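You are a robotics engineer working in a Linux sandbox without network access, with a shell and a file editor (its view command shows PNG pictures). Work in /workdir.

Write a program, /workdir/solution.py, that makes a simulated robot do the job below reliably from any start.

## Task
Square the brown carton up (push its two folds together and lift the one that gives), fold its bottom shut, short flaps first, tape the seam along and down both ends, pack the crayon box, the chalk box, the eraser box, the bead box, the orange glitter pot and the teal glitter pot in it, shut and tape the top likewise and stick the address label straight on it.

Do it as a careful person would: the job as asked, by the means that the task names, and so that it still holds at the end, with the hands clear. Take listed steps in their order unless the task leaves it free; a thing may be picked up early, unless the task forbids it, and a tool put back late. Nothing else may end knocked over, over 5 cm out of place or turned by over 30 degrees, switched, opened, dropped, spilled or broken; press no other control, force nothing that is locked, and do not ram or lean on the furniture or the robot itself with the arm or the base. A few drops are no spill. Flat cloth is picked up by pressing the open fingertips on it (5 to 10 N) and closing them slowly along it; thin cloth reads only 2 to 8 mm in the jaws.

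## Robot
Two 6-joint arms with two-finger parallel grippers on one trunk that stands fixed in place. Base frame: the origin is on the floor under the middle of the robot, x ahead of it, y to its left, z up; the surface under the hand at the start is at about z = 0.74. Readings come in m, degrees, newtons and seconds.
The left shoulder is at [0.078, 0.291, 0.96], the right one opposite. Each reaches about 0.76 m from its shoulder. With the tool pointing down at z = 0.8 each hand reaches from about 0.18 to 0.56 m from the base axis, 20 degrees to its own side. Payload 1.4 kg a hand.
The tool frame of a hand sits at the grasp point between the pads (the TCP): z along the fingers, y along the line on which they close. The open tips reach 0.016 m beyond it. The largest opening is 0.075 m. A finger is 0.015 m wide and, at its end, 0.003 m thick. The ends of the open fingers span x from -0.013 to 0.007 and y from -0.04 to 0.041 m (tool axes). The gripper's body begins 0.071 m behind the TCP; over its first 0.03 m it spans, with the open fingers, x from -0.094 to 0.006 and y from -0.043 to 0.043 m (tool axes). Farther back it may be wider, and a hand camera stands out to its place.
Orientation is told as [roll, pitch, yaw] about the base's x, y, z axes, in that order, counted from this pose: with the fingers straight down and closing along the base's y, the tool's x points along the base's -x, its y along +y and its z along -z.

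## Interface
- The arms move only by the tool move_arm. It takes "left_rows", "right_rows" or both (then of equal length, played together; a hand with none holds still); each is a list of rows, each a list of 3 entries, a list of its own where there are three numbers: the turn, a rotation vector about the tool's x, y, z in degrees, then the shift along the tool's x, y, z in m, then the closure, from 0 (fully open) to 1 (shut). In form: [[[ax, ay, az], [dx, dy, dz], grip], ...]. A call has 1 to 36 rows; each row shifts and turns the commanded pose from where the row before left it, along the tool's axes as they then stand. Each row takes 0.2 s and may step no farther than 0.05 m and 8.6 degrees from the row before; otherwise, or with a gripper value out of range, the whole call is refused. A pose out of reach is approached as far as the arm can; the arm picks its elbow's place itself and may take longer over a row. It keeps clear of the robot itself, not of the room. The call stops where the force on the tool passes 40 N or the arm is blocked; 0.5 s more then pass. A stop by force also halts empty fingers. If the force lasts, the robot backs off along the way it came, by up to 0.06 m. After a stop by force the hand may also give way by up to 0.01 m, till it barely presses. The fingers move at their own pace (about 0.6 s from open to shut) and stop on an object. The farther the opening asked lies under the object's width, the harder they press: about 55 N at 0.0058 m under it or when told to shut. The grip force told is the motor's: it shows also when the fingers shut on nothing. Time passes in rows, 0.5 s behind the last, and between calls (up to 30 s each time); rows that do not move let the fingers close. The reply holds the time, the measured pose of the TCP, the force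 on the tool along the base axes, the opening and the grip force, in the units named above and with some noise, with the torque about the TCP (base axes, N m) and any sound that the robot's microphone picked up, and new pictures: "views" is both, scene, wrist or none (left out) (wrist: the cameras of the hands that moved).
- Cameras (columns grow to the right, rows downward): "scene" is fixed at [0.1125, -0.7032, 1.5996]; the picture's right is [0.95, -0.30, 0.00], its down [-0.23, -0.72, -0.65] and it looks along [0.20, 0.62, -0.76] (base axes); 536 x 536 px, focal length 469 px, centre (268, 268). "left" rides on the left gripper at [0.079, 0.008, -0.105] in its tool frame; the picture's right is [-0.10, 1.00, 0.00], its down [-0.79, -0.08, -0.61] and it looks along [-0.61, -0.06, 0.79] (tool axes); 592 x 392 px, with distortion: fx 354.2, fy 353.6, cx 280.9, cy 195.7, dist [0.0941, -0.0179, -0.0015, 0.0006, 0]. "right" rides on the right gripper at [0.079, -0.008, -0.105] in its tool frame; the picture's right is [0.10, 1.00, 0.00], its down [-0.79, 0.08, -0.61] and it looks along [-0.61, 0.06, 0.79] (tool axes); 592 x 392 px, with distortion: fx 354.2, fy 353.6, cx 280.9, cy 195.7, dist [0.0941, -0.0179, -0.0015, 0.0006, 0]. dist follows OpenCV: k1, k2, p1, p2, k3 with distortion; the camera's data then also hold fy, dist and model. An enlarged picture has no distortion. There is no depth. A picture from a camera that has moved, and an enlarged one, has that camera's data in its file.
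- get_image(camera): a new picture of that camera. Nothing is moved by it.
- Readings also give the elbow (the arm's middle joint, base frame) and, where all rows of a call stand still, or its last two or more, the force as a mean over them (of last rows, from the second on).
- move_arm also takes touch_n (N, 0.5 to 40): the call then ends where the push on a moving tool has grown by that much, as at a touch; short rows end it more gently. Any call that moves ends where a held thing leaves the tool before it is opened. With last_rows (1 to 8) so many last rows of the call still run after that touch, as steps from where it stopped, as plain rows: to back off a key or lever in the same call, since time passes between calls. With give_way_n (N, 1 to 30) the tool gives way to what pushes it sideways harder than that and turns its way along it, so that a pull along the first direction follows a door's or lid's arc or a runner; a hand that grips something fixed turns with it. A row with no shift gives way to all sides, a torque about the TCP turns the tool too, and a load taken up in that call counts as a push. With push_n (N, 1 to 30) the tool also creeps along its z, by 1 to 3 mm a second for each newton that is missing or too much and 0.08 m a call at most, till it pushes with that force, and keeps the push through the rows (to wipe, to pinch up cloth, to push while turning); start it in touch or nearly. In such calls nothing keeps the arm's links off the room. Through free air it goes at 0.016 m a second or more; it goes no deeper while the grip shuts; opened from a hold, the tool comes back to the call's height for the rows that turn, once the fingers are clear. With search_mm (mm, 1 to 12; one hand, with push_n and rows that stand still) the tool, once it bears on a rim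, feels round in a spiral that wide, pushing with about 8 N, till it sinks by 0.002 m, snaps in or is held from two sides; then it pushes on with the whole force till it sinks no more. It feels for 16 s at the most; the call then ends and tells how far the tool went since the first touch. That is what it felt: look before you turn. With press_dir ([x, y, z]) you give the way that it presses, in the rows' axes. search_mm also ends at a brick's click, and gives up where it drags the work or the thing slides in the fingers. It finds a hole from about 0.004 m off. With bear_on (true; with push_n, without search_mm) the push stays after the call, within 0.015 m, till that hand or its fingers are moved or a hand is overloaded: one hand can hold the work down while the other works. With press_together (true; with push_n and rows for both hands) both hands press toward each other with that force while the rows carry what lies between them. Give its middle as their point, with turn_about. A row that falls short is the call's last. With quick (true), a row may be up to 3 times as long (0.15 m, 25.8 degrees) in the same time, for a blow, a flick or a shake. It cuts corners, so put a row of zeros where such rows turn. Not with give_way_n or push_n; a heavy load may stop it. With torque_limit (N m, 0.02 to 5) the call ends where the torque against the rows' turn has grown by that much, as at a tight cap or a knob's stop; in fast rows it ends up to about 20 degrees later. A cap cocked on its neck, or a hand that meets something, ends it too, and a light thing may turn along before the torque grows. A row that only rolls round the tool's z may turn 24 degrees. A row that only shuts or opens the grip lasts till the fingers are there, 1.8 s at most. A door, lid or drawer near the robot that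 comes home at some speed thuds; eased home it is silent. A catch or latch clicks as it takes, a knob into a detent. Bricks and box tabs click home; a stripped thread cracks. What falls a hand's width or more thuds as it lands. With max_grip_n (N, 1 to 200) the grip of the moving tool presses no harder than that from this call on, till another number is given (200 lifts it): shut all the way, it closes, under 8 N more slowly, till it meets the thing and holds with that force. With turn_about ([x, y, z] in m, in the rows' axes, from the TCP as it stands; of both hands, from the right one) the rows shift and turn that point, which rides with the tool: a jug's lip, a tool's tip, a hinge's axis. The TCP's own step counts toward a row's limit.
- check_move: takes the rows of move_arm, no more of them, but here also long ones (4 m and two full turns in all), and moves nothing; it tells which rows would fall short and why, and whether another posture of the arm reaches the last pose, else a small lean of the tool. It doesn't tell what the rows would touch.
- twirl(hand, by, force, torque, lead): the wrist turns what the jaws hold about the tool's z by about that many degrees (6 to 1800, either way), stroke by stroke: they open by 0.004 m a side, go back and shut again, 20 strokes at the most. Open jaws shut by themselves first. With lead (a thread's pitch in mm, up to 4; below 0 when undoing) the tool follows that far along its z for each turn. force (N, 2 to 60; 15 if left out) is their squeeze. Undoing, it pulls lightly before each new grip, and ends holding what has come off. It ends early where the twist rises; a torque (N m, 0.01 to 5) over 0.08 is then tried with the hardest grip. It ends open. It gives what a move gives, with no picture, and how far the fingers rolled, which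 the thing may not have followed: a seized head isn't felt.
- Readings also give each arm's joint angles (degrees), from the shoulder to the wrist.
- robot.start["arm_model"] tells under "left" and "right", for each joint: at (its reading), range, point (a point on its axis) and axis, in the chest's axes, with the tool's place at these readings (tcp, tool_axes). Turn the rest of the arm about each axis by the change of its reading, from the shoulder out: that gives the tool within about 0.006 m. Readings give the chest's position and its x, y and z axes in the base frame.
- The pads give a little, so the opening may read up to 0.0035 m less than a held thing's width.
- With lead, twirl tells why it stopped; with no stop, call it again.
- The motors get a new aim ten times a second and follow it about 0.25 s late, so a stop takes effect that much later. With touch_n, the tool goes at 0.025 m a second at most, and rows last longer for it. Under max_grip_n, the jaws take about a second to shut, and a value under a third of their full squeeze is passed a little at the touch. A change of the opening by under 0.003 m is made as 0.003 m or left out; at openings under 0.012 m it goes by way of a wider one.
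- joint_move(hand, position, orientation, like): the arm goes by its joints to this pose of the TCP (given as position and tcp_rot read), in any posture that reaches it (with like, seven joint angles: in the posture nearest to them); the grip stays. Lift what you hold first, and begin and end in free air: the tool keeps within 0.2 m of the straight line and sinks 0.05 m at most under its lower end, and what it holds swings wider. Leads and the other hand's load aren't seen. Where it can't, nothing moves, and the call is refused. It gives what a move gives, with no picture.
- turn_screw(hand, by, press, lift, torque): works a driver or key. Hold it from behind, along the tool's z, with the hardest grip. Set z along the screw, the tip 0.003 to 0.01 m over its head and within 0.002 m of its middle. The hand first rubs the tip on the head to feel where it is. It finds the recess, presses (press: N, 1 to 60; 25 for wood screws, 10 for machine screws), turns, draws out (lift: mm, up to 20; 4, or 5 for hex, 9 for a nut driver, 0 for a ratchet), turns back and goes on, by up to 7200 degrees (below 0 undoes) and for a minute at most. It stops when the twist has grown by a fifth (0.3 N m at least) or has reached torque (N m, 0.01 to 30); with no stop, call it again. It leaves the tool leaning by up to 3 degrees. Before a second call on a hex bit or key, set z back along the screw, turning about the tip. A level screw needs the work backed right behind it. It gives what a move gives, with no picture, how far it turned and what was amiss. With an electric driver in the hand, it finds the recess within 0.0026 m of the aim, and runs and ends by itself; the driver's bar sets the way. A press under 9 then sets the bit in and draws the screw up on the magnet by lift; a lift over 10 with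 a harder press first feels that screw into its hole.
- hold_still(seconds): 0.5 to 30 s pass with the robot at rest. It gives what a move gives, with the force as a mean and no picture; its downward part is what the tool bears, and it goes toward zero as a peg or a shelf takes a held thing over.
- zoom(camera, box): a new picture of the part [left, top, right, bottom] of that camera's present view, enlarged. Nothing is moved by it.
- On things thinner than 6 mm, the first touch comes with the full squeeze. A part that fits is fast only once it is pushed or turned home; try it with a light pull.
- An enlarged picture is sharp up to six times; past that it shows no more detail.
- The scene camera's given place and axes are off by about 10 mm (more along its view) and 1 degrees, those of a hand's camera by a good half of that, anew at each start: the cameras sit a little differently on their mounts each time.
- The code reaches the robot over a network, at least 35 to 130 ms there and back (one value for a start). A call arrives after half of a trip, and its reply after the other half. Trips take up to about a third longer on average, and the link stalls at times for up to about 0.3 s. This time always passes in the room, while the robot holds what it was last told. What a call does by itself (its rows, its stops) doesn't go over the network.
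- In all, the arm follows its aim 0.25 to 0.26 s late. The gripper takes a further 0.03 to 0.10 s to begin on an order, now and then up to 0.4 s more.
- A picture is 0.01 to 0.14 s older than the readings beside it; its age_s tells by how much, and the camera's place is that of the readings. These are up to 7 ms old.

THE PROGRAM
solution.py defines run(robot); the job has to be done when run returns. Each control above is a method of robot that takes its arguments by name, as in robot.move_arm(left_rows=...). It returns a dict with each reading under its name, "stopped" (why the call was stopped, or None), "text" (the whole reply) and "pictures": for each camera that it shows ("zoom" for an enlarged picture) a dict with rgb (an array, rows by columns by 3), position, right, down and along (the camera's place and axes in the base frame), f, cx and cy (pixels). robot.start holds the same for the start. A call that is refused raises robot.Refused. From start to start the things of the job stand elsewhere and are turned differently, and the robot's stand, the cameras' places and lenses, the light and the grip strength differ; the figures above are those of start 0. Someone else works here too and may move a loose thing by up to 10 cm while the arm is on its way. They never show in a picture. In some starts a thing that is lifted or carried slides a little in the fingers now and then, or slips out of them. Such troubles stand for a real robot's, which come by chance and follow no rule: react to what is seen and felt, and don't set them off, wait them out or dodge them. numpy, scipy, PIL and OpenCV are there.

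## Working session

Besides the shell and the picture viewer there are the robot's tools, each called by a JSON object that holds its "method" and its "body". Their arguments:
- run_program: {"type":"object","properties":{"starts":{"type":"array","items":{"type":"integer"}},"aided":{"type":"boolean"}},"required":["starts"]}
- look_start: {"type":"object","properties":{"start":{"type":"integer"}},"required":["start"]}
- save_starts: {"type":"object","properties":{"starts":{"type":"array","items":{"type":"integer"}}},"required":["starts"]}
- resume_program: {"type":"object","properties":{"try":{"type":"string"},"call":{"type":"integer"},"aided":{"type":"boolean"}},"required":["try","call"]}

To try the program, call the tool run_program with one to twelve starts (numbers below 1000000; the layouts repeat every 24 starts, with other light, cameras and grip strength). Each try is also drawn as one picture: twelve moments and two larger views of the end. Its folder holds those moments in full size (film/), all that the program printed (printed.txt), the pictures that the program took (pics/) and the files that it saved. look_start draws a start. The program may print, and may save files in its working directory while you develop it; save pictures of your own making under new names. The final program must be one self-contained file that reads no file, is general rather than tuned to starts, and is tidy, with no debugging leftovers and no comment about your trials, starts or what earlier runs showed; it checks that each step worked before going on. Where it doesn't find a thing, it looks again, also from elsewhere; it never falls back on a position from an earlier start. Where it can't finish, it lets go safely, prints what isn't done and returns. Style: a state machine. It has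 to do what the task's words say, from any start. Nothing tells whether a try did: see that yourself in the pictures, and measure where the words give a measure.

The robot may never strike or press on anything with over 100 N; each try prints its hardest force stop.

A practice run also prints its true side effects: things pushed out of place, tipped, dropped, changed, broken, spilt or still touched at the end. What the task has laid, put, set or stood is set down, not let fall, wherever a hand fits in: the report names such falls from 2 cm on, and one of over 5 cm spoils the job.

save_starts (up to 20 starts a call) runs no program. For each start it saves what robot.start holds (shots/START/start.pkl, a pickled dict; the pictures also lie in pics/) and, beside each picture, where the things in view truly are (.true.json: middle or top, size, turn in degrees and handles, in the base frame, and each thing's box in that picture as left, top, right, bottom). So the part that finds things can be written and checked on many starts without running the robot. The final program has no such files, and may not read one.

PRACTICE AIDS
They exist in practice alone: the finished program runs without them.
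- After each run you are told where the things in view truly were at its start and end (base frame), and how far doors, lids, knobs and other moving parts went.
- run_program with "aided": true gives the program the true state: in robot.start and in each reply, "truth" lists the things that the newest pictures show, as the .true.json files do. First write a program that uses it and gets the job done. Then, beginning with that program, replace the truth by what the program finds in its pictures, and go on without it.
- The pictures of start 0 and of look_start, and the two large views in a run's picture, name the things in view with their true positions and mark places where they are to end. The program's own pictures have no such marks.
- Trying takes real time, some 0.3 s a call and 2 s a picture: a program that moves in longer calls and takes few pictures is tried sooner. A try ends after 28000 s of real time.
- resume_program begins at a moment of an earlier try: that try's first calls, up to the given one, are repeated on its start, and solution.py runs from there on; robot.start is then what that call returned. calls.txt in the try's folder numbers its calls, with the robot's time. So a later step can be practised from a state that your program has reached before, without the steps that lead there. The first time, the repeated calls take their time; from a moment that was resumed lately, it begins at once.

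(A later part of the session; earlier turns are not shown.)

```bash
cd /workdir && cat src/d_body.py src/e_flat.py
```

```text
# ---------------------------------------------------------------- moving and looking

STAND = block(BASE, (-.16, -.44, .5), (.16, .44, .935))
MAST = block(BASE, (-.16, -.05, .8), (-.03, .05, 1.7))
CLUTTER = block(BASE, (.15, -1, .5), (1.2, 1, .80))
PARK = {hand: Pose(vec(.24, .56 * SIDE[hand], .95), rot(Z, 40 * SIDE[hand]) @ DOWN) for hand in HANDS}
TABLE_TOP = block(BASE, (.15, -1, .5), (1.2, 1, TABLE))
ELBOW_ROOM, FREE_AIR = .025, .022
FREE = np.zeros(3)
ATTITUDES = np.array([pointing(toward, tilt, roll) for toward in range(-120, 121, 20) for tilt in (12, 24, 36, 48, 60, 72)
                      for roll in range(-180, 180, 30)])


def crowding(rooms, enough=18):
    """The cost of the poses on a way (last axis) that have less than enough room."""
    return (np.maximum(enough - rooms, 0) ** 2).sum(-1)


def smoothest(rooms, costs=0.0):
    """One attitude for each row of rooms, with room in each and little turning between them."""
    turns = np.degrees(np.arccos(np.clip((np.einsum("aij,bij->ab", ATTITUDES, ATTITUDES) - 1) / 2, -1, 1)))
    total, choices = 30 * ATTITUDES[:, 2, 2], []
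    for cost in crowding(rooms[:, :, None]) + costs:
        steps = total + .04 * turns ** 2
        choices.append(steps.argmin(1))
        total = steps.min(1) + cost
    chosen = [total.argmin()]
    for choice in choices[:0:-1]:
        chosen.insert(0, choice[chosen[0]])
    log("  attitudes", ints([r[c] for r, c in zip(rooms, chosen)]), ints(100 * ATTITUDES[chosen[0], :, 2]), ints(100 * ATTITUDES[chosen[-1], :, 2]))
    return ATTITUDES[chosen]


class Body:
    """Both arms and the cameras, worked in true coordinates."""

    def __init__(self, robot):
        self.robot = robot
        self.arms = {hand: Arm(hand, robot.start) for hand in HANDS}
        self.left, self.right = self.arms["left"], self.arms["right"]
        self.scene = Camera(robot.start["pictures"]["scene"])
        self.scene.rgb = self.scene.rgb[:, :, :1]
        self.scene_error = BASE
        self.gains = {name: np.ones(3) for name in HANDS + ("scene",)}
        self.things = {"card": block(BASE, (.64, -.4, .7), (1.2, .4, 1.08))}
        self.random = np.random.default_rng(1)
        self.interrupted = None

    def read(self, reply):
        for arm in self.arms.values():
            arm.read(reply)
        return reply

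    def other(self, hand):
        return self.right if hand == "left" else self.left

    def play(self, paths, **options):
        """Run rows of (motor angles, grip, force) for one or both hands; tell whether all of them ran.

        Each joint is told a little more than wanted, to make up for its friction."""
        count = max(len(path) for path in paths.values())
        commands = {hand: [] for hand in paths}
        for hand, path in paths.items():
            arm = self.arms[hand]
            aim, lead = arm.aim, arm.lead
            for q, grip, force in list(path) + [path[-1]] * (count - len(path)):
                pushed = np.clip(lead + 4 * (q - aim), np.minimum(lead, -FRICTION), np.maximum(lead, FRICTION))
                aim, lead, bias = q, pushed, arm.bias_for(q, force)
                p, R, _, _ = chain(hand, np.clip(aim + lead + bias, LIMITS[:, 0] + .5, LIMITS[:, 1] - .5))
                commands[hand].append((Pose(p[0], R[0]), grip, aim, lead, bias, force))
        steps, origins = {hand: [] for hand in paths}, []
        for k in range(count):
            spans = {hand: (commands[hand][k - 1][0] if k else self.arms[hand].sent, commands[hand][k][0])
                     for hand in paths}
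            parts = int(max(max(norm(b.p - a.p) / .0495, norm(rotvec(a.R.T @ b.R)) / 8.5)
                            for a, b in spans.values())) + 1
            origins += [k] * parts
            for hand, (a, b) in spans.items():
                steps[hand] += [(a.toward(b, (n + 1) / parts),) + commands[hand][k][1:] for n in range(parts)]
        for first in range(0, len(origins), 36):
            if self.send({hand: rows[first:first + 36] for hand, rows in steps.items()}, options):
                continue
            emptied = re.search(r"row (\d+).*the held thing left", self.interrupted)
            if not emptied:
                return False
            done = origins[min(first + int(emptied.group(1)), len(origins)) - 1]
            return self.play({hand: path[min(done, len(path) - 1):] for hand, path in paths.items()}, **options)
        return True

    def send(self, steps, options):
        arguments = dict(options)
        for hand, rows in steps.items():
            arm = self.arms[hand]
            arguments[hand + "_rows"] = []
            for pose, arm.grip, arm.aim, arm.lead, arm.bias, arm.force in rows:
                step = arm.sent.inverse() @ pose
                arguments[hand + "_rows"].append([rotvec(step.R).tolist(), step.p.tolist(), float(arm.grip)])
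                arm.sent = pose
        reply = self.read(self.robot.move_arm(**arguments))
        self.interrupted = reply["stopped"] or ("out of reach" if "out of reach" in reply["text"] else None)
        if self.interrupted:
            for hand in steps:
                arm = self.arms[hand]
                arm.sent, arm.aim, arm.force = read_pose(reply, hand), arm.q, np.zeros(3)
                arm.lead = arm.bias = np.zeros(6)
        return not self.interrupted

    def move(self, left=None, right=None, speed=.15, spin=35, **options):
        """Take the hands through poses in straight lines, in step with each other.

        An entry is a pose, a grip, a force to press with, or a tuple of these."""
        ways = {hand: way if isinstance(way, list) else [way]
                for hand, way in (("left", left), ("right", right)) if way is not None}
        paths = {hand: [] for hand in ways}
        now = {hand: [self.arms[hand].aimed, self.arms[hand].grip, self.arms[hand].force] for hand in ways}
        for k in range(max(len(way) for way in ways.values())):
            goals = {hand: list(now[hand]) for hand in ways}
            for hand, way in ways.items():
                entry = way[min(k, len(way) - 1)]
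                for part in entry if type(entry) is tuple else [entry]:
                    goals[hand][0 if isinstance(part, Pose) else 1 + np.ndim(part)] = part
            rows = int(max(max(norm(goals[hand][0].p - now[hand][0].p) / speed,
                               norm(rotvec(now[hand][0].R.T @ goals[hand][0].R)) / spin,
                               norm(goals[hand][2] - now[hand][2]) / 12)
                           for hand in ways) * 5 - 1e-3) + 1
            for hand, (goal, grip, force) in goals.items():
                start, _, before = now[hand]
                paths[hand] += [(self.arms[hand].angles(start.toward(goal, part)), grip,
                                 before + part * (force - before)) for part in np.arange(1, rows + 1) / rows]
            now = goals
        for hand, path in paths.items():
            if room_in_joints([row[0] for row in path]).min() < min(-3, room_in_joints(self.arms[hand].aim) - 1):
                raise Trouble(f"the {hand} arm cannot reach")
        return self.play(paths, **options)

    def settle(self, *hands, within=.0015, tries=3):
        """In free air, work off what friction and load have left of the way."""
        for _ in range(tries):
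            paths = {}
            for arm in (self.arms[hand] for hand in hands):
                pose, aimed = arm.pose, arm.aimed
                if norm(pose.p - aimed.p) + .002 * norm(rotvec(pose.R.T @ aimed.R)) > within + .001:
                    short = arm.aim - arm.q + WIND_UP * arm.strain
                    way = np.sign(short)
                    enough = np.maximum(way * arm.lead + np.abs(short), np.minimum(
                        .85 * FRICTION, way * arm.strain + 1.7 * FRICTION))
                    arm.lead = np.where(np.abs(short) > .12, way * np.minimum(enough, 4 + arm.weight), arm.lead)
                    paths[arm.hand] = [(arm.aim, arm.grip, arm.force)] * 2
            if not paths or not self.play(paths):
                return

    def bear(self, hand, way, most=5.0, speed=.06):
        """Go through (pose, force) steps against something that yields, pressing harder where the hand lags."""
        more = np.zeros(3)
        for pose, force in way:
            self.move(**{hand: (pose, force + more)}, speed=speed)
            more = more + .7 * self.arms[hand].wanting
            more *= min(1, most / (norm(more) + 1e-9))

    def shut(self, hand, force=200):
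        """Close the jaws with at most this force, and wait until they are at rest."""
        for _ in range(4):
            before = self.arms[hand].width
            self.move(**{hand: [1] * 3}, max_grip_n=force)
            if before - self.arms[hand].width < .001:
                return

    def wait(self, seconds):
        self.read(self.robot.hold_still(seconds=seconds))

    def clearance(self, hand, q, obstacles, partner=None, width=None, touched=()):
        """For each row of motor angles, the least distance of the arm and its load from things.

        Only the fingertips may meet what is `touched`; `partner` is the other arm's motor angles."""
        middles, radii = self.arms[hand].balls(q, width)
        gaps = [(distance_to(box, middles) - radii).min(1) for box in obstacles]
        gaps += [np.delete(distance_to(box, middles) - radii, TIP_BALLS, 1).min(1) + .004 for box in touched]
        slim = np.minimum(radii[4:], .022)
        gaps += [(distance_to(box, middles[:, 4:]) - slim).min(1) for box in (STAND, MAST)]
        own = np.linalg.norm(middles[:, 9:, None] - middles[:, None, :3], axis=-1)
        gaps.append((own - radii[9:, None] - radii[:3]).min((1, 2)) - .04)
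        if partner is not None:
            theirs, their_radii = self.other(hand).balls(partner)
            apart = np.linalg.norm(middles[:, :, None] - theirs[0], axis=-1)
            gaps.append((apart - radii[:, None] - their_radii).min((1, 2)) - ELBOW_ROOM)
        return np.min(gaps, 0)

    def ease(self, hand, poses, obstacles=(), **more):
        """For a stack of poses: the room at each, in degrees or millimetres, whichever is less."""
        q = self.arms[hand].angles(poses)
        room = room_in_joints(q)
        hopeful = room > -5
        if hopeful.any():
            room[hopeful] = np.minimum(room[hopeful], 1000 * self.clearance(hand, q[hopeful], obstacles, **more) + 5)
        return room

    def easiest(self, hand, ways, obstacles=(), **more):
        """For ways of equally many poses: the least room on each."""
        poses = stack([pose for way in ways for pose in way])
        return self.ease(hand, poses, obstacles, **more).reshape(len(ways), -1).min(1)

    def attitude(self, hand, points, obstacles, touched, partners, enough=18):
        """The tool axes with the most room for shut fingertips at these points, wherever the other arm is."""
        rooms = [self.ease(hand, tip_at(point, ATTITUDES), obstacles, width=0, touched=touched) for point in points]
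        chosen = np.argsort(-np.min(rooms, 0))[:250]
        rooms = [room[chosen] for room in rooms] + [
            self.ease(hand, tip_at(point, ATTITUDES[chosen]), width=0, partner=q) for q in partners for point in points[1:]]
        best = np.argmin(crowding(np.transpose(rooms), enough) + 30 * ATTITUDES[chosen, 2, 2])
        log("  attitude", hand, ints(np.array(rooms)[:, best]), ints(100 * ATTITUDES[chosen[best], :, 2]))
        return ATTITUDES[chosen[best]]

    def rooms(self, hand, points, obstacles, touched):
        """The room for shut fingertips at each point (rows) in each attitude; `touched` has a list for each point."""
        return np.array([self.ease(hand, tip_at(point, ATTITUDES), obstacles, width=0, touched=near)
                         for point, near in zip(points, touched)])

    @property
    def outlines(self):
        """What a hand in free air keeps away from."""
        return [CLUTTER, *(getattr(thing, "hull", thing) for thing in self.things.values())]

    @property
    def surroundings(self):
        """All things but the carton."""
        return [thing for name, thing in self.things.items() if name != "carton"]

    @property
    def solids(self):
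        """The same in detail, for a hand that is in among it."""
        return [TABLE_TOP, *(part for thing in self.things.values() for part in getattr(thing, "panels", [thing]))]

    def way_out(self, hand, q, width=None):
        """Motor angles of a short straight way from these angles into free air."""
        arm, more = self.arms[hand], dict(partner=self.other(hand).q, width=width)
        if self.clearance(hand, q[None], self.outlines, **more)[0] > FREE_AIR:
            return q[None]
        pose, count = arm.pose_at(q), 1500
        mix, scatter, length = self.random.uniform((0, 0, .015), (1, 1, .2), (count, 3)).T[:, :, None]
        shift = length * unit(mix * Z - (1 - mix) * pose.R[:, 2] + .5 * scatter * self.random.normal(size=(count, 3)))
        turn = 2.5 * length * scatter * self.random.normal(size=(count, 3))

        def angles(chosen, parts):
            R = Rotation.from_rotvec((turn[chosen, None] * parts[:, None] ** 2).reshape(-1, 3)).as_matrix()
            tips = pose @ TIP + (shift[chosen, None] * parts[:, None]).reshape(-1, 3)
            return arm.angles(tip_at(tips, R @ pose.R))

        least_room = min(3.0, room_in_joints(q))
        ends = angles(np.arange(count), np.ones(1))
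        lack = np.maximum(FREE_AIR - self.clearance(hand, ends, self.outlines, **more),
                          .01 * (least_room - room_in_joints(ends))).clip(0)
        cost = length[:, 0] + .1 * np.linalg.norm(turn, axis=1) + 20 * lack
        chosen, parts = np.argsort(cost)[:160], np.linspace(0, 1, 11)
        ways = angles(chosen, parts)
        gaps = self.clearance(hand, ways, self.solids, **more).reshape(len(chosen), -1)
        wanted = np.minimum(.015, gaps[:, :1] + .25 * length[chosen] * parts)
        lack = np.maximum(wanted - gaps, .01 * (least_room - room_in_joints(ways).reshape(gaps.shape))).max(1)
        best = np.argmin(cost[chosen] + 20 * lack)
        if lack[best] > .004 or cost[chosen[best]] > .25: log("way_out", hand, "lack %.3f cost %.2f start %.3f" % (lack[best], cost[chosen[best]], gaps[0, 0]))
        return ways.reshape(len(chosen), -1, 6)[best]

    def route(self, hand, start, goal, width=None):
        """Motor angles of a way through free air: straight, or by one or two stops."""
        more = dict(obstacles=self.outlines, partner=self.other(hand).q, width=width)
        ends = np.array([start, goal])
        at_ends = self.clearance(hand, ends, **more) - .003
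        room = min(3.0, *room_in_joints(ends))

        def shortfall(stops):
            q = np.vstack([np.linspace(a, b, int(np.abs(b - a).max() / 2.5) + 2) for a, b in zip(stops, stops[1:])])
            wanted = np.minimum(.03, (at_ends + .0007 * np.abs(q[:, None] - ends).max(-1)).min(1))
            return max((wanted - self.clearance(hand, q, **more)).max(), .01 * (room - room_in_joints(q).min()))

        ways = [[start, goal]]
        for k in range(400):
            spread = vec(20, 22, 22, 25, 18, 10) * (.2 + k / 200)
            parts = [self.random.uniform(.15, .85)] if k % 2 else [.15, .85]
            lifted = spread * (self.random.normal(size=6) - vec(0, .7, .2, .3, 0, 0))
            ways.append([start] + [start + part * (goal - start) + lifted
                                   + .4 * spread * self.random.normal(size=6) for part in parts] + [goal])
        ways.sort(key=lambda stops: sum(norm((b - a) * vec(2, 2, 2, 1, 1, .5)) for a, b in zip(stops, stops[1:])))
        best, least = None, np.inf
        for k in range(1200):
            stops = ways[k] if k < len(ways) else [start, *(
                stop + 5 * self.random.normal(size=6) for stop in (best if len(best) > 2 else ways[1])[1:-1]), goal]
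            lack = shortfall(stops)
            if lack < least:
                best, least = stops, lack
            if least <= .00001 * k:
                return best
        raise Trouble(f"no free way for the {hand} arm")

    def leave(self, hand):
        """Draw the hand out from among things."""
        return self.follow(hand, [(self.way_out(hand, self.arms[hand].aim), .45, self.arms[hand].grip)])

    def travel(self, hand, pose, grip=None, pace=1.0):
        """Go to a pose through free air, round whatever is in the way."""
        arm = self.arms[hand]
        goal = arm.angles(pose)
        if room_in_joints(goal) < -3:
            raise Trouble(f"the {hand} arm cannot reach")
        width = None if grip is None else WIDEST * (1 - grip)
        out, into = self.way_out(hand, arm.aim), self.way_out(hand, goal, width)[::-1]
        across = self.route(hand, out[-1], into[0], None if grip is None else max(width, arm.width))
        grip = arm.grip if grip is None else grip
        return self.follow(hand, [(out, .45, arm.grip), (np.array(across), pace, grip), (into, .45, grip)])

    def follow(self, hand, legs):
        """Run legs of (stops, pace, grip), straight in the motors' angles from stop to stop."""
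        path = []
        for stops, pace, grip in legs:
            if len(stops) < 2:
                continue
            q = np.vstack([np.linspace(a, b, 12, endpoint=False) for a, b in zip(stops, stops[1:])] + [stops[-1]])
            p, R, _, _ = chain(hand, q)
            turns = Rotation.from_matrix(R[:-1].transpose(0, 2, 1) @ R[1:]).magnitude()
            rows = np.max([np.linalg.norm(np.diff(p, axis=0), axis=1) / .042, np.degrees(turns) / 7.5,
                           np.abs(np.diff(q, axis=0)).max(1) / 11], 0) / pace
            rows = np.r_[0, np.cumsum(rows)]
            times = np.r_[np.linspace(0, rows[-1], int(rows[-1]) + 2)[1:], rows[-1]]
            path += [(vec(*(np.interp(t, rows, joint) for joint in q.T)), grip, FREE) for t in times]
        return not path or self.play({hand: path})

    def approach(self, hand, pose, grip=None, back=.05):
        """Travel to where a straight run along the fingers leads to the pose."""
        for _ in range(3):
            if self.travel(hand, drawn_back(pose, back), grip):
                return self.settle(hand)
        raise Trouble(f"the {hand} arm is held up: {self.interrupted}")

    def park(self, *hands):
        for hand in hands:
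            if norm(self.arms[hand].aimed.p - PARK[hand].p) > .03:
                self.travel(hand, PARK[hand])

    def eye(self, hand):
        """The true pose of a hand's camera in the tool's axes."""
        arm = self.arms[hand]
        return Pose(arm.mount.p + arm.errors[16:19], from_rotvec(arm.errors[19:22]) @ arm.mount.R)

    def look(self, name, around=None, size=.25):
        """A picture, enlarged round a point if one is given, in the table's usual colours."""
        if around is None:
            picture = self.robot.get_image(camera=name)["pictures"][name]
        else:
            seen = self.scene.placed(self.scene_error @ self.scene.pose)
            rows, columns = seen.rgb.shape[:2]
            half = min(seen.f[0] * size / norm(around - seen.pose.p), rows / 2 - 1)
            u, v = np.clip(seen.project(around), half, vec(columns, rows) - half - 1)
            box = [int(u - half), int(v - half), int(u + half), int(v + half)]
            picture = self.robot.zoom(camera=name, box=box)["pictures"]["zoom"]
        camera = Camera(picture)
        gains = colour_gains(camera.rgb)
        if gains is not None:
            self.gains[name] = gains
        camera.rgb = camera.rgb * self.gains[name].astype(np.float32)
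        if name == "scene":
            return camera.placed(self.scene_error @ camera.pose)
        return camera.placed(self.arms[name].pose @ self.eye(name))

    def viewpoint(self, hand, target, distance, R, rise=.15):
        """The tool pose with these axes whose camera has the target over the fingertips."""
        eye = self.eye(hand)
        return Pose(target - R @ (eye @ (distance * unit(vec(0, -rise, 1)))), R)


# ---------------------------------------------------------------- the flat carton and the calibration

# The flat carton's frame: x from the fold that stays to the fold that gives, y toward its top flaps.
LOW, HIGH = .007, .0123
FLAT_RIM = strokes([segment for s in (1, -1) for segment in (
    ((-.172, s * .1173, LOW), (-.04, s * .1173, HIGH), (0, s, 0), 10),
    ((-.02, s * .1213, HIGH), (.172, s * .1213, HIGH), (0, s, 0), 12),
    ((-.1763, s * .052, LOW), (-.1763, s * .11, LOW), (-1, 0, 0), 5),
    ((.1763, s * .054, HIGH), (.1763, s * .114, HIGH), (1, 0, 0), 5),
    ((s * .1795, -.036, (LOW, HIGH)[s > 0]), (s * .1795, .036, (LOW, HIGH)[s > 0]), (s, 0, 0), 5))])
FLAT_SLITS = strokes([((x, s * .054, HIGH), (x, s * .11, HIGH), (out, 0, 0), 5)
                      for s in (1, -1) for x, out in ((-.0327, 1), (-.0276, -1))])


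def board_on_table(inner, near_inner, near_outer, outer):
    drop = near_inner[..., 0] - near_outer[..., 0]
    return np.where(is_board(inner) & is_table(outer) & (drop > 5), drop, 0)


def board_at_slit(inner, near_inner, near_outer, outer):
    drop = near_inner[..., 0] - near_outer[..., 0]
    return np.where(is_board(inner) & (near_outer[..., 0] < .75 * inner[..., 0]) & (drop > 12), drop, 0)


def flat_edges(camera, flat, reach, slits=True):
    parts = []
    for (points, along, outward), judge in [(FLAT_RIM, board_on_table), (FLAT_SLITS, board_at_slit)][:1 + slits]:
        found, pixels, normals = find_edges(camera, flat @ points, along @ flat.R.T, outward @ flat.R.T,
                                            reach, judge)
        parts.append((points[found], pixels[found], normals[found]))
    return Edges(*(np.vstack(column) for column in zip(*parts)))


def aligned_on_flat(camera, flat, first_reach=45):
    """The flat carton's edges in a picture whose camera may be off by several degrees."""
    def moved(x):
        return camera.placed(Pose(camera.pose.p + x[:3] * .01, from_rotvec(x[3:] * 4) @ camera.pose.R))

    x = np.zeros(6)
    for reach in (first_reach, first_reach / 2, 12, 6, 3, 3):
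        edges = flat_edges(moved(x), flat, reach, slits=reach < 7)
        if len(edges.points) < 20:
            return None
        x = least_squares(lambda x: np.r_[edge_misfit(moved(x), edges, flat), x * reach / 12], x,
                          loss="soft_l1", f_scale=max(reach / 8, .4)).x
    return edges if np.median(np.abs(edge_misfit(moved(x), edges, flat))) < .7 else None


def spot_flat(camera):
    """Roughly where the flat carton lies in a picture, or None."""
    step = .005
    points = grid((.05, -.55), (.95, .65), step, TABLE + HIGH)
    pixels = camera.project(points)
    colours = camera.sample(pixels, camera.smooth(1.0))
    evidence = (is_board(colours).astype(np.float32) - is_table(colours)) * camera.shows(pixels)
    offsets = grid((-.25, -.25), (.2501, .2501), step, 0)
    scores = []
    for yaw in range(0, 180, 3):
        beyond = (np.abs(offsets @ rot(Z, yaw))[..., :2] - vec(.178, .119)).max(-1)
        shape = np.where(beyond < 0, 1, np.where(beyond < .02, -.6, 0)).astype(np.float32)
        scores.append(cv2.filter2D(evidence, -1, shape / (beyond < 0).sum(), borderType=cv2.BORDER_CONSTANT))
    turn, row, column = np.unravel_index(np.argmax(scores), np.shape(scores))
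    if np.max(scores) < .6:
        return None
    return level(*points[row, column, :2], TABLE, 3.0 * turn)


def facing_of_flat(camera, flat):
    """The flat carton's frame, turned round if its slits lie toward the other end; None if unseen."""
    counts = []
    both = [flat, flat @ level(0, 0, 0, 180)]
    for frame in both:
        edges = aligned_on_flat(camera, frame, 24)
        counts.append(0 if edges is None else int((np.abs(edges.points[:, 0] + .03) < .004).sum()))
    return both[int(np.argmax(counts))] if max(counts) >= min(counts) + 3 else None


def flat_from_edges(cameras, flat):
    """The flat carton's frame as calibrated cameras see it, or None if they don't agree on it."""
    x = np.zeros(3)

    def moved(x):
        return flat @ level(x[0], x[1], 0, x[2] * 300)

    for reach in (25, 12, 5, 3):
        edges = [flat_edges(camera, moved(x), reach, slits=reach < 7) for camera in cameras]
        if sum(len(e.points) for e in edges) < 25:
            return None
        fit = least_squares(lambda x: np.concatenate([edge_misfit(camera, e, moved(x))
                                                      for camera, e in zip(cameras, edges)] + [x * 20]),
                            x, loss="soft_l1", f_scale=max(reach / 8, .5))
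        x = fit.x
    return moved(x) if np.median(np.abs(fit.fun)) < 1.5 else None


def calibration_poses(body, hand, flat, count):
    """Reachable poses, as unlike each other as may be, from which the camera sees the carton."""
    arm, random = body.arms[hand], body.random
    obstacles = body.outlines
    poses = []
    for _ in range(3000):
        R = (rot(Z, random.uniform(-150, 150)) @ rot(Y, random.uniform(-80, 30)) @ rot(X, random.uniform(-35, 35))
             @ DOWN @ rot(Z, random.uniform(-180, 180)))
        pose = body.viewpoint(hand, flat @ vec(0, 0, HIGH), random.uniform(.28, .44), R)
        if (R @ arm.mount.R)[2, 2] < -.65 and arm.room(pose) > 10 and pose.p[0] > .24 and len(poses) < 150:
            if body.clearance(hand, arm.angles(pose), obstacles, body.other(hand).q)[0] > .04:
                poses.append(pose)
    q = np.array([arm.angles(pose) for pose in poses]) * vec(1.5, 1, 1, 1, 1, .6)
    chosen = [0]
    while len(chosen) < min(count, len(poses)):
        chosen.append(int(np.linalg.norm(q[:, None] - q[chosen], axis=-1).min(1).argmax()))
    order, at = [], arm.aim * vec(1.5, 1, 1, 1, 1, .6)
    while chosen:
        order.append(min(chosen, key=lambda k: norm(q[k] - at)))
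        chosen.remove(order[-1])
        at = q[order[-1]]
    return [poses[k] for k in order]


def fingertips(cameras):
    """The pixels of both open fingertips, from what stays dark in all pictures of a hand's camera."""
    brightest = cv2.GaussianBlur(np.percentile([c.rgb.max(-1) for c in cameras], 80, axis=0), (0, 0), .6)
    fine = cv2.resize(brightest, None, fx=4, fy=4, interpolation=cv2.INTER_LINEAR) < 115
    labels, _ = ndimage.label(fine)
    rows, columns = np.nonzero(np.isin(labels, labels[-20][fine[-20]]))
    tips = []
    for side in (columns < 4 * cameras[0].c[0], columns > 4 * cameras[0].c[0]):
        if not side.any():
            return None
        top = side & (rows < rows[side].min() + 12)
        tips.append((columns[top].mean(), rows[side].min()))
    return (np.array(tips) + .5) / 4 - .5


Sighting = namedtuple("Sighting", "q camera edges")


def calibrate(body, flat, sightings, scene):
    """Fit the errors of both arms and of the scene camera, and the carton's place, to all edges seen.

    Returns the carton's frame and the usual misfit in pixels."""
    def unpack(x):
        errors = {hand: USUAL_ERRORS + ERROR_SPREAD * x[22 * k:22 * k + 22] for k, hand in enumerate(HANDS)}
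        return errors, BASE.turned(from_rotvec(x[47:50]), body.scene.pose.p).shifted(.01 * x[44:47]), \
            flat @ level(.05 * x[50], .05 * x[51], 0, 10 * x[52])

    tips = {hand: fingertips([s.camera for s in seen]) for hand, seen in sightings.items()}

    def misfits(x):
        errors, scene_error, frame = unpack(x)
        parts = [.5 * edge_misfit(s.camera.placed(scene_error @ s.camera.pose), s.edges, frame) for s in scene]
        for hand, seen in sightings.items():
            mount, e = body.arms[hand].mount, errors[hand]
            eye = Pose(mount.p + e[16:19], from_rotvec(e[19:22]) @ mount.R)
            p, R, _ = true_chain(hand, np.array([s.q for s in seen]), e)
            parts += [edge_misfit(s.camera.placed(Pose(p[k], R[k]) @ eye), s.edges, frame) for k, s in enumerate(seen)]
            if tips[hand] is not None:
                corners = vec((.005, -.0389, .016), (.005, .0389, .016))
                parts.append(np.tile((seen[0].camera.placed(eye).project(corners) - tips[hand]).ravel(), 8))
        return parts

    x = np.zeros(53)
    for scale in (8.0, 1.0):
        x = least_squares(lambda x: np.concatenate([np.arcsinh(m / scale) * scale / 2.5 for m in misfits(x)] + [x]),
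                          x, max_nfev=20).x
    errors, body.scene_error, frame = unpack(x)
    for hand in HANDS:
        body.arms[hand].errors = errors[hand]
    return frame, [float(np.median(np.abs(m))) for m in misfits(x)]
```

```bash
cd /workdir && cat src/f_carton.py src/g1_square.py src/g2_flaps.py
```

```text
# ---------------------------------------------------------------- the opened carton

LONG, SHORT, FLAP, SKIN = .2135, .1535, .075, .0018
NEAR, FAR, RIGHT, LEFT = range(4)
HINGE_HEIGHT = (.0425, .0425, .0465, .0465)
HALF_WIDTH = (SHORT / 2, SHORT / 2, LONG / 2, LONG / 2)
SLIT = .0035


class Carton(namedtuple("Carton", "pose corner upper lower")):
    """The carton about its middle: x along the long walls, z toward the flaps being worked on.

    `corner` is the angle between its walls. `upper` and `lower` hold the angles of the flaps at the
    two ends (0 open, 90 shut), named as they stand for taping: the short ones NEAR and FAR, then
    the long ones RIGHT and LEFT."""

    def hinge(self, side, end=1):
        """A flap's hinge: x points into the carton, z along the open flap."""
        across = SHORT / 2 * vec(cos(self.corner), sin(self.corner), 0)
        place, yaw = [(-LONG / 2 * X, self.corner - 90), (LONG / 2 * X, self.corner + 90),
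                      (-across, 90), (across, -90)][side]
        turn = rot(Z, yaw) if end > 0 else rot(Z, yaw) @ rot(X, 180)
        return self.pose @ Pose(place + end * HINGE_HEIGHT[side] * Z, turn)

    def flap_frame(self, side, end=1, angle=None):
        angle = (self.upper if end > 0 else self.lower)[side] if angle is None else angle
        return self.hinge(side, end) @ Pose(np.zeros(3), rot(Y, angle))

    def flap(self, side, end=1, angle=None):
        half = HALF_WIDTH[side] - SLIT
        return block(self.flap_frame(side, end, angle), (-SKIN, -half, 0), (SKIN, half, FLAP))

    def flaps_up(self, but):
        """The upper flaps that still stand, but for one."""
        return [self.flap(side) for side in range(4) if side != but and self.upper[side] < 80]

    def wall(self, side):
        half = HALF_WIDTH[side]
        return block(self.hinge(side), (-SKIN, -half, -2 * HINGE_HEIGHT[side]), (SKIN, half, 0))

    @property
    def walls(self):
        return [self.wall(side) for side in range(4)]

    @property
    def panels(self):
        return self.walls + [self.flap(side, end) for end in (1, -1) for side in range(4)]

    @property
    def hull(self):
        """The smallest box along its own axes that holds it."""
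        points = self.pose.local(np.vstack([corners_of(panel) for panel in self.panels]))
        return block(self.pose, points.min(0), points.max(0))

    def on_flap(self, side, angle, radius=.055, along=0.0):
        """Where a fingertip is when it bears on the outside of an upper flap."""
        return self.flap_frame(side, 1, angle) @ vec(-.004, along, radius)

    def folded(self, sides, angle):
        return self._replace(upper=tuple(angle if side in sides else was for side, was in enumerate(self.upper)))


OPEN, SHUT = (0.0,) * 4, (90.0,) * 4
CORNERS = vec(*[(x, y, z) for x in (-1, 1) for y in (-1, 1) for z in (-1, 1)])


def corners_of(box):
    return box.pose @ (CORNERS * box.half)


def standing(x, y, yaw, corner=90.0, upper=OPEN, lower=OPEN):
    """The carton standing on its lower flaps, open or shut."""
    height = HINGE_HEIGHT[LEFT] + (FLAP if lower == OPEN else SKIN)
    return Carton(level(x, y, TABLE + height, yaw), corner, upper, lower)


# ---------------------------------------------------------------- sliding, squaring and standing up

FLAT_HALF = vec(.18, .1215, .0065)
FLAT_CLAMPS = [(vec(-.184, 0, .003), vec(.184, 0, .003))] + [
    (vec(x, .125, .003), vec(x, -.125, .003)) for x in (-.12, -.065, 0, .065, .12)]
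CARTON_CLAMPS = [(vec(-LONG / 2 - .006, 0, 0), vec(LONG / 2 + .006, 0, 0))] + [
    (vec(x, SHORT / 2 + .006, 0), vec(x, -SHORT / 2 - .006, 0)) for x in (-.06, 0, .06)]


def flat_block(flat):
    return Block(flat.shifted(FLAT_HALF[2] * Z), FLAT_HALF)


def slide(body, way, shapes, clamps, obstacles, press=4 * X):
    """Clamp a thing between a fingertip of each hand and slide it through frames, as far as the arms allow.

    `press` is the force toward the other finger (x) and upward (z). Returns how many frames it has come by."""
    touched = [[TABLE_TOP, shape] for shape in shapes]
    plans = []
    for clamp in clamps + [clamp[::-1] for clamp in clamps]:
        spots = np.array([frame @ np.array(clamp) for frame in way])
        apart = (spots[:, 0] - spots[:, 1])[:, 1] > -.03
        if apart[:2].all():
            rooms = [body.rooms(hand, spots[:, k], obstacles, touched) for k, hand in enumerate(HANDS)]
            least = np.minimum.accumulate(np.where(apart, np.min([room.max(1) for room in rooms], 0), -9))
            count = int((least > 6).sum())
            plans.append((count + .01 * least[count - 1], count, spots, rooms))
    for _, count, spots, rooms in sorted(plans, key=lambda plan: -plan[0]):
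        if count < 2:
            break
        inward = unit((spots[:count, ::-1] - spots[:count]) * vec(1, 1, 0))
        poses = [[tip_at(*both) for both in zip(spots[:, k], smoothest(rooms[k][:count], -25 * inward[:, k] @ ATTITUDES[:, :, 2].T))]
                 for k in range(2)]
        gaps = [body.clearance("left", body.left.angles(left)[None], [], body.right.angles(right), 0)[0]
                for left, right in zip(*poses)]
        count = int((np.minimum.accumulate(gaps) > .003).sum())
        if count < 2:
            continue
        log("  slide", count, "of", len(way), ints(1000 * way[0].local(spots[0, 0])), ints(1000 * np.array(gaps)))
        for k, hand in enumerate(HANDS):
            body.approach(hand, poses[k][0].shifted(.02 * Z - .016 * inward[0, k]), 1, 0)
        body.move(*([poses[k][0].shifted(-.016 * inward[0, k]), poses[k][0]] for k in range(2)), speed=.04)
        body.move(*([(pose, press[0] * toward + press[2] * Z) for pose, toward in zip(poses[k][:count], inward[:, k])]
                    for k in range(2)), speed=.06, spin=20)
        last = [poses[k][count - 1].shifted(-.016 * inward[count - 1, k]) for k in range(2)]
        body.move(*([FREE, pose, pose.shifted(.02 * Z)] for pose in last), speed=.06)
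        return count
    return 0


class Squaring:
    """The left fingertip backs the fold that stays; the right one pushes the other fold, lifts it and leads
    it over the top, well beyond square, because the board springs back."""

    OPENING = ((35, 10), (45, 6), (60, 4), (75, 3), (90, 2), (105, 2))
    PITCHES = (-20, -10, 0, 10, 20, 30)

    def __init__(self, body, flat):
        self.body, self.flat, self.pitch, self.room = body, flat, {}, 99.0
        for hand, keys in (("left", lambda: [self.finger("left", -.192, .015, -8), self.backing(15), self.backing(105)]),
                           ("right", lambda: [self.finger("right", .19, .003, 30), *map(self.leading, (45, 90, 134))])):
            ways = []
            for self.pitch[hand] in self.PITCHES:
                ways.append(keys())
            rooms = body.easiest(hand, ways, [body.things[name] for name in ("card", "feeder") if name in body.things], width=0)
            best = np.argmin(crowding(rooms[:, None], 14) + np.abs(self.PITCHES))
            self.pitch[hand], self.room = self.PITCHES[best], min(self.room, rooms[best])

    def finger(self, hand, x, z, lean):
        pitch = self.pitch[hand]
        return self.flat @ tip_at(vec(x, 0, z + .006 * abs(sin(pitch))), rot(X, pitch) @ rot(Z, 90) @ rot(X, lean) @ DOWN)

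    @staticmethod
    def fold(corner):
        """Where the fold that stays is: it is pushed along, to keep the other in reach."""
        return -.18 + .065 * min(corner - 15, 75) / 75

    def backing(self, corner):
        return self.finger("left", self.fold(corner) - .004, .004, -8 - 37 * (corner - 15) / 90)

    def leading(self, corner):
        return self.finger("right", self.fold(corner) + LONG + SHORT * cos(corner) + .002 * sin(corner),
                           .002 + SHORT * sin(corner), np.interp(corner, [0, 90, 135], [30, 40, 35]))

    def lying(self, corner):
        middle = vec(self.fold(90) + LONG / 2 + SHORT / 2 * cos(corner), 0, SKIN + SHORT / 2 * sin(corner))
        return Carton(self.flat @ Pose(middle, rot(X, 90)), corner, OPEN, OPEN)

    def reach(self):
        self.body.travel("left", self.finger("left", -.196, .07, -8), 1)
        self.body.travel("right", self.finger("right", .2, .07, 30), 1)

    def pop(self, force=18):
        body, along = self.body, self.flat.R[:, 0]
        left, right = (lambda *key, hand=hand: self.finger(hand, *key) for hand in HANDS)
        body.move(left(-.192, .015, -8), right(.197, .015, 30))
        body.settle("left", "right")
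        body.move([left(-.192, .002, -8), left(-.184, .003, -8)], [right(.197, .002, 30), right(.183, .002, 30)], speed=.04)
        body.move([force * along] * 3, [-force * along, right(.178, .04, 30), right(.172, .06, 30)], speed=.035)
        return norm(body.left.tip - body.right.tip) < LONG + SHORT - .004

    def open(self, beyond=134):
        body, along = self.body, self.flat.R[:, 0]
        body.move([(self.backing(corner), force * along) for corner, force in self.OPENING],
                  [(self.leading(corner), -force * along - 3 * Z * (corner > 70)) for corner, force in self.OPENING],
                  speed=.07)
        fold = self.fold(90)
        body.move([(self.finger("left", fold - .034, .02, -45), FREE), self.finger("left", fold - .074, .07, -30),
                   self.finger("left", fold - .104, .15, -15)], -3.5 * Z)
        body.move(right=[self.leading(corner) for corner in np.linspace(115, beyond, 3)], speed=.08)
        last = self.leading(beyond)
        body.move(right=[(last.shifted(.01 * along + .03 * Z), FREE), last.shifted(.06 * along + .075 * Z),
                         last.shifted(.16 * along + .09 * Z)], speed=.1)


class StandingUp:
    """The left hand pinches the bottom flap that lies on top, lifts the tube by it and stands it on its other end."""

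    PARTS = (.15, .25, .35, .42, .5, .6, .7, .8, .9, 1)

    def __init__(self, body, lying, upright):
        self.body, self.start, self.end = body, lying.hinge(LEFT), upright.hinge(LEFT)
        self.turn, self.axis = wrap(upright.pose.yaw - lying.pose.yaw), lying.pose.R[:, 0]
        options = [(bend, lean, side, first, last) for bend in (15, 25, 35, 45) for lean in (-15, 0, 15) for side in (1, -1)
                   for first in range(-45, 46, 15) for last in [first]]
        rooms = body.easiest("left", [[self.before(option)] + [self.pose(part, option) for part in (0, .35, .6, .9, 1)]
                                      for option in options], body.surroundings, width=.02)
        best = np.argmin(crowding(rooms[:, None], 12) + [1.5 * bend - .6 * lean for bend, lean, *_ in options])
        self.option, self.room = options[best], rooms[best]

    def pose(self, part, option):
        bend, lean, side, skew, _ = option
        R = rot(Z, self.turn * np.interp(part, [.3, .9], [0, 1])) @ rot(self.axis, -np.interp(part, [0, .7, 1], [0, 85, 90]))
        p = self.start.p + np.interp(part, [.15, .9], [0, 1]) * (self.end.p - self.start.p)
        p[2] = np.interp(part, [0, .15, .35, .5, .7, .9, 1], [self.start.p[2], .95, .985, .985, .955, .93, self.end.p[2]])
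        flap = Pose(p, R @ self.start.R @ rot(Y, -np.interp(part, [0, .3, 1], [bend, 10, lean])))
        return flap @ Pose(vec(0, .02, .048), axes(sin(skew) * Y - cos(skew) * Z, y=side * X))

    def before(self, option):
        return self.pose(0, option).shifted(.06 * self.start.R[:, 2] - .008 * Z)

    def reach(self):
        self.body.approach("left", self.before(self.option), 0, 0)

    def pinch(self):
        on = self.pose(0, self.option)
        self.body.move(left=[on.shifted(-.005 * Z), on, 1, 1, 1, 1], speed=.06)
        return .001 < self.body.left.width < .008

    def lift(self):
        body = self.body
        body.move(left=[self.pose(part, self.option) for part in self.PARTS], speed=.1, spin=30)
        body.settle("left", tries=1)
        body.move(left=[closure(.04)] * 3)
        body.move(left=body.left.aimed.shifted(.06 * Z), speed=.08)


# ---------------------------------------------------------------- folding flaps
#
# The empty carton is so light that a push from the side tips or drags it. So a flap is either pinched
# and turned, or pressed from above with the slanted edge of the shut fingers (the claw).

Key = namedtuple("Key", "angle lean width radius centred", defaults=(False,))
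TOE, BALL, ARCH, HEEL = vec((-.0105, 0, .016), (-.025, 0, -.012), (-.064, 0, -.043), (-.091, 0, -.052))
SPAN = (.07, -62, 1)
STANCES = [(y / 1000, skew, swing) for y in range(-20, 21, 5) for skew in range(0, 25, 3) for swing in range(-10, 11, 5)]


def astride(carton, side, hold, key):
    """The tool pose whose outer fingertip lies on a flap at the key's angle, or whose jaws are centred on it.

    A hold is the place along the hinge, the hand's skew along the hinge and which way round it is."""
    along, skew, flip = hold
    R = carton.flap_frame(side, 1, key.lean).R
    point = carton.flap_frame(side, 1, key.angle) @ vec(-SKIN, along, key.radius)
    return tip_at(point + R[:, 0] * (SKIN if key.centred else max(key.width / 2, SKIN)),
                  R @ axes(vec(0, sin(skew), -cos(skew)), y=flip * X))


def holds(low, high):
    return [(along / 100, skew, flip) for along in range(low, high + 1) for skew in range(-64, 65, 4) for flip in (1, -1)]


def clear_of(angle, width=.045):
    return Key(angle, angle, width, .09, True)


def pinch_keys(start, *angles):
    return [clear_of(start), Key(start, start, .045, .045, True)] + [Key(a, a, 0, .045) for a in angles]


def best_hold(body, hand, side, keys, cartons, options, partners=(None,)):
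    """The hold with the most room for all keys, and its poses. The last carton and partner go on to the end."""
    cartons, partners = (list(given) + [given[-1]] * len(keys) for given in (cartons, partners))
    rooms = np.transpose([body.ease(hand, stack([astride(carton, side, hold, key) for hold in options]),
                                    [TABLE_TOP] + carton.flaps_up(side), width=key.width, partner=partner)
                          for key, carton, partner in zip(keys, cartons, partners)])
    best = np.argmin(crowding(rooms) + [.2 * abs(skew) + 200 * abs(along) for along, skew, _ in options])
    log("  hold", hand, "NFRL"[side], options[best], ints(rooms[best]))
    return options[best], [astride(carton, side, options[best], key) for key, carton in zip(keys, cartons)]


def claw(carton, side, stance, angle, radius, part, tilt):
    """The tool pose that lays a part of the claw on a short flap, the toe toward the near end."""
    y, skew, swing = stance
    point = carton.flap_frame(side, 1, angle) @ vec(-SKIN, 0, radius) + y * carton.pose.R[:, 1]
    skew = skew + 170 * max(point[2] - carton.hinge(side).p[2], 0) + .25 * (40 - tilt)
    R = carton.pose.R @ rot(Z, swing) @ rot(X, skew) @ pointing(180, tilt, 180)
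    return Pose(point - R @ part, R)


def far_keys(start, *ends):
    return ([(start, FLAP + .02, ARCH, 40)] + [(a, FLAP, ARCH, 40) for a in np.linspace(start, max(68, start + 6), 4)]
            + [(angle, radius, HEEL, 40) for angle, radius in ends])


def near_keys(start):
    return ([(start, FLAP + .02, BALL, 30)] + [(a, FLAP, BALL, 30) for a in np.linspace(start, max(45, start + 6), 4)]
            + [(max(62, start + 12), .047, TOE, 30), (80, .047, TOE, 26), (92, .047, TOE, 22)])


def best_stance(body, carton, side, keys, obstacles, liking=lambda stance: 0):
    ways = [[claw(carton, side, stance, *key) for key in keys] for stance in STANCES]
    rooms = body.ease("right", stack([pose for way in ways for pose in way]), obstacles, width=0).reshape(len(ways), -1)
    best = np.argmin(crowding(rooms) + [liking(o) + .5 * o[1] + .3 * abs(o[2]) for o in STANCES])
    log("  stance", "NF"[side], STANCES[best], ints(rooms[best]))
    return STANCES[best], ways[best]


def press_flap(body, carton, side, keys, way):
    """Lead the claw from above a short flap down onto it, mostly downward so that the table holds the carton."""
    def force(angle):
        lean = np.clip(90 - angle, 0, 15)
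        return min(3 / sin(max(angle, 0) + lean), 7) * (sin(lean) * carton.hinge(side).R[:, 0] - cos(lean) * Z)

    body.right.presses_at = BALL if side == NEAR else ARCH
    body.approach("right", way[0], 1, 0)
    body.move(right=way[1], speed=.06)
    body.bear("right", [(pose, force(key[0])) for pose, key in zip(way[2:], keys[2:])])


def cup(carton, swing, tilt, width=.05):
    """Open fingertips on the two walls that meet between the near and the right wall."""
    across = vec(cos(carton.corner), sin(carton.corner), 0)
    b, a = np.linalg.solve(np.column_stack([across, -X])[:2], width * vec(-sin(swing), cos(swing)))
    middle = -LONG / 2 * X - SHORT / 2 * across + (a * X + b * across) / 2 - .006 * vec(cos(swing), sin(swing), 0)
    return tip_at(carton.pose @ (middle + .0275 * Z), pointing(carton.pose.yaw + swing, tilt))


def cups(body, carton, goal, partners):
    """The left hand's poses for taking the carton by its corner, and for holding it at the goal."""
    options = vec(*[(swing, tilt) for swing in range(10, 46, 5) for tilt in range(30, 71, 5)])
    room = np.min([body.ease("left", stack([cup(goal, *o) for o in options]), [TABLE_TOP], partner=partner, width=.05)
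                   for partner in partners[3:5]], 0)
    last = options[np.argmax(np.minimum(room, 20) - .1 * abs(options[:, 0] - 30))]
    log("  cup", last, round(room.max()))
    room = body.easiest("left", [[drawn_back(cup(carton, *o), d) for d in (.04, 0)] for o in options], [TABLE_TOP],
                        partner=partners[1], width=.05)
    first = options[np.argmax(np.minimum(room, 15) - .1 * abs(options - last).sum(1))]
    log("  cup", first, round(room.max()))
    return cup(carton, *first), cup(goal, *last)


def lean_far_flap(body, carton, goal=None):
    """Pinch the far flap and lean it in. With a goal, first bring the carton there and square it by a corner."""
    keys = pinch_keys(carton.upper[FAR], 0, 25, 55) + [Key(28, 28, .045, .045, True), clear_of(28)]
    _, way = best_hold(body, "right", FAR, keys, [carton, carton, goal or carton], holds(-4, 4))
    body.approach("right", way[0], closure(.045), 0)
    body.move(right=[way[1], 1, 1, 1, 1], speed=.08)
    if goal:
        first, last = cups(body, carton, goal, body.right.angles(stack(way)))
        body.approach("left", first, closure(.05), .04)
        body.move(left=first, speed=.06)
        body.move(last, way[2], speed=.05, spin=20)
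    body.move(right=[(way[3], -1.5 * Z), way[4], (way[5], FREE)] + [closure(.045)] * 3 + [way[6]], speed=.08, spin=30)
    if goal:
        body.move(left=drawn_back(body.left.aimed, .04), speed=.08)


def crease_far_flap(body, carton):
    """Bend the far flap so far in that it stays between the long ones and keeps the tube square."""
    keys = far_keys(carton.upper[FAR], (90, .05), (108, .05))
    stance, way = best_stance(body, carton, FAR, keys, carton.flaps_up(FAR))
    press_flap(body, carton, FAR, keys, way)
    body.move(right=[(claw(carton, FAR, stance, 75, .05, HEEL, 40), FREE), way[2], way[0]], speed=.1)


class Folding:
    """The plan for shutting the upper flaps, and its steps."""

    def __init__(self, body, carton):
        self.carton = carton
        self.shorts_down = carton.folded([NEAR, FAR], 90)
        self.one_down = self.shorts_down.folded([LEFT], 90)
        longs = [carton.flap(LEFT), carton.flap(RIGHT)]
        self.foot_keys = far_keys(carton.upper[FAR], (90, .046), (96, .045), (97, .052))
        stance, self.foot = best_stance(body, carton, FAR, self.foot_keys, longs, lambda o: 4000 * o[0] - 2 * o[2])
        self.lift = [claw(carton, FAR, stance, *key, 40)
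                     for key in ((80, .05, HEEL), (45, FLAP, ARCH), (25, FLAP + .035, ARCH))]
        self.toe_keys = near_keys(carton.upper[NEAR])
        _, self.toe = best_stance(body, carton, NEAR, self.toe_keys, longs, lambda o: 4000 * o[0])
        q = body.right.angles(stack([self.toe[-1], self.foot[-1], self.lift[-1]]))

        keys = pinch_keys(carton.upper[LEFT], 15, 33, 52, 69) + [clear_of(69, .02)]
        hold, self.turn = best_hold(body, "left", LEFT, keys, [self.shorts_down], holds(-9, -7), q[[0, 1, 1, 1, 2]])
        self.fork = [astride(carton, LEFT, (along,) + hold[1:], Key(0, 0, .035, radius, True))
                     for along, radius in ((-.078, .05), (-.07, .012), (-.068, -.006))]

        keys = pinch_keys(carton.upper[RIGHT], 20, 45, 65) + [Key(35, 35, .03, .045, True), clear_of(35)]
        _, self.lean = best_hold(body, "left", RIGHT, keys, [self.one_down], holds(5, 9))
        self.span = [astride(carton, RIGHT, SPAN, Key(angle, 0, .07, radius))
                     for angle, radius in ((20, .056), (45, .055), (70, .048), (90, .041))]
        pin = [carton.on_flap(LEFT, angle, radius, .06) for angle, radius in ((69, .048), (90, .04))]
        partners = body.left.angles(stack([*self.turn[5:], self.lean[1], self.lean[4], self.span[0], self.span[-1]]))
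        R = body.attitude("right", [pin[0] + .03 * Z, *pin], [carton.flap(RIGHT), carton.flap(RIGHT, 1, 45)],
                          [self.one_down.flap(LEFT)], partners)
        self.pin = [tip_at(point, R) for point in pin]

    def short_flaps(self, body):
        """The right claw folds the near flap, a left finger takes it over, and the claw then stands on both."""
        press_flap(body, self.carton, NEAR, self.toe_keys, self.toe); dbg("near")
        body.things["carton"] = self.carton.folded([NEAR], 90)
        body.approach("left", self.turn[0], closure(.035), 0)
        body.move([self.fork[0], (self.fork[1], -1 * Z), (self.fork[2], -5 * Z)], speed=.06)
        body.move(right=[(self.toe[-2].shifted(.015 * Z), FREE), self.toe[3]], speed=.1)
        press_flap(body, self.carton, FAR, self.foot_keys[:-1], self.foot[:-1]); dbg("toe")
        body.right.presses_at = (TOE + HEEL) / 2
        body.move((self.turn[1], FREE), (self.foot[-1], -5 * Z), speed=.08); dbg("foot")

    def left_flap(self, body):
        """The left hand turns the left flap over the short ones, and a right fingertip pins it."""
        body.move(left=[1, 1, 1, 1, self.turn[2], (self.turn[3], -2 * Z)], speed=.05, spin=25)
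        body.move(right=[(pose, FREE) for pose in self.lift], speed=.08, spin=25)
        body.bear("left", [(pose, -3 * Z) for pose in self.turn[4:6]]); dbg("68")
        body.things["carton"] = self.shorts_down.folded([LEFT], 69)
        body.right.presses_at = TIP
        body.approach("right", self.pin[0].shifted(.03 * Z), 1, 0); arms("above")
        body.move(right=(self.pin[0], -5 * Z), speed=.06); dbg("on")
        body.move(left=[(closure(.02), FREE)] * 2 + [self.turn[6], drawn_back(self.turn[6], .02)], speed=.08); dbg("out")
        body.move(right=(self.pin[1], -6 * Z), speed=.04); arms("flat")
        body.move(right=-12 * Z); dbg("pinned")
        body.things["carton"] = self.one_down

    def right_flap(self, body):
        """The left hand leans the right flap in, presses it down and holds both long flaps with its open jaws."""
        body.approach("left", self.lean[0], closure(.045), 0)
        body.move(left=[self.lean[1], 1, 1, 1, 1, *self.lean[2:6], *[closure(.045)] * 3, self.lean[6]], speed=.08, spin=30)
        body.things["carton"] = self.one_down.folded([RIGHT], 32); dbg("leaned")
        body.approach("left", self.span[0].shifted(.04 * Z), closure(.07), 0)
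        pushes = [force * self.carton.flap_frame(RIGHT, 1, angle).R[:, 0] for angle, force in ((20, 0), (45, 1), (70, 4), (90, 4))]
        body.move(left=[*zip(self.span, pushes), -14 * Z], speed=.06); dbg("both")
        body.things["carton"] = self.one_down.folded([RIGHT], 90)
        body.move(right=[FREE, body.right.aimed.shifted(.04 * Z)], speed=.1)
```

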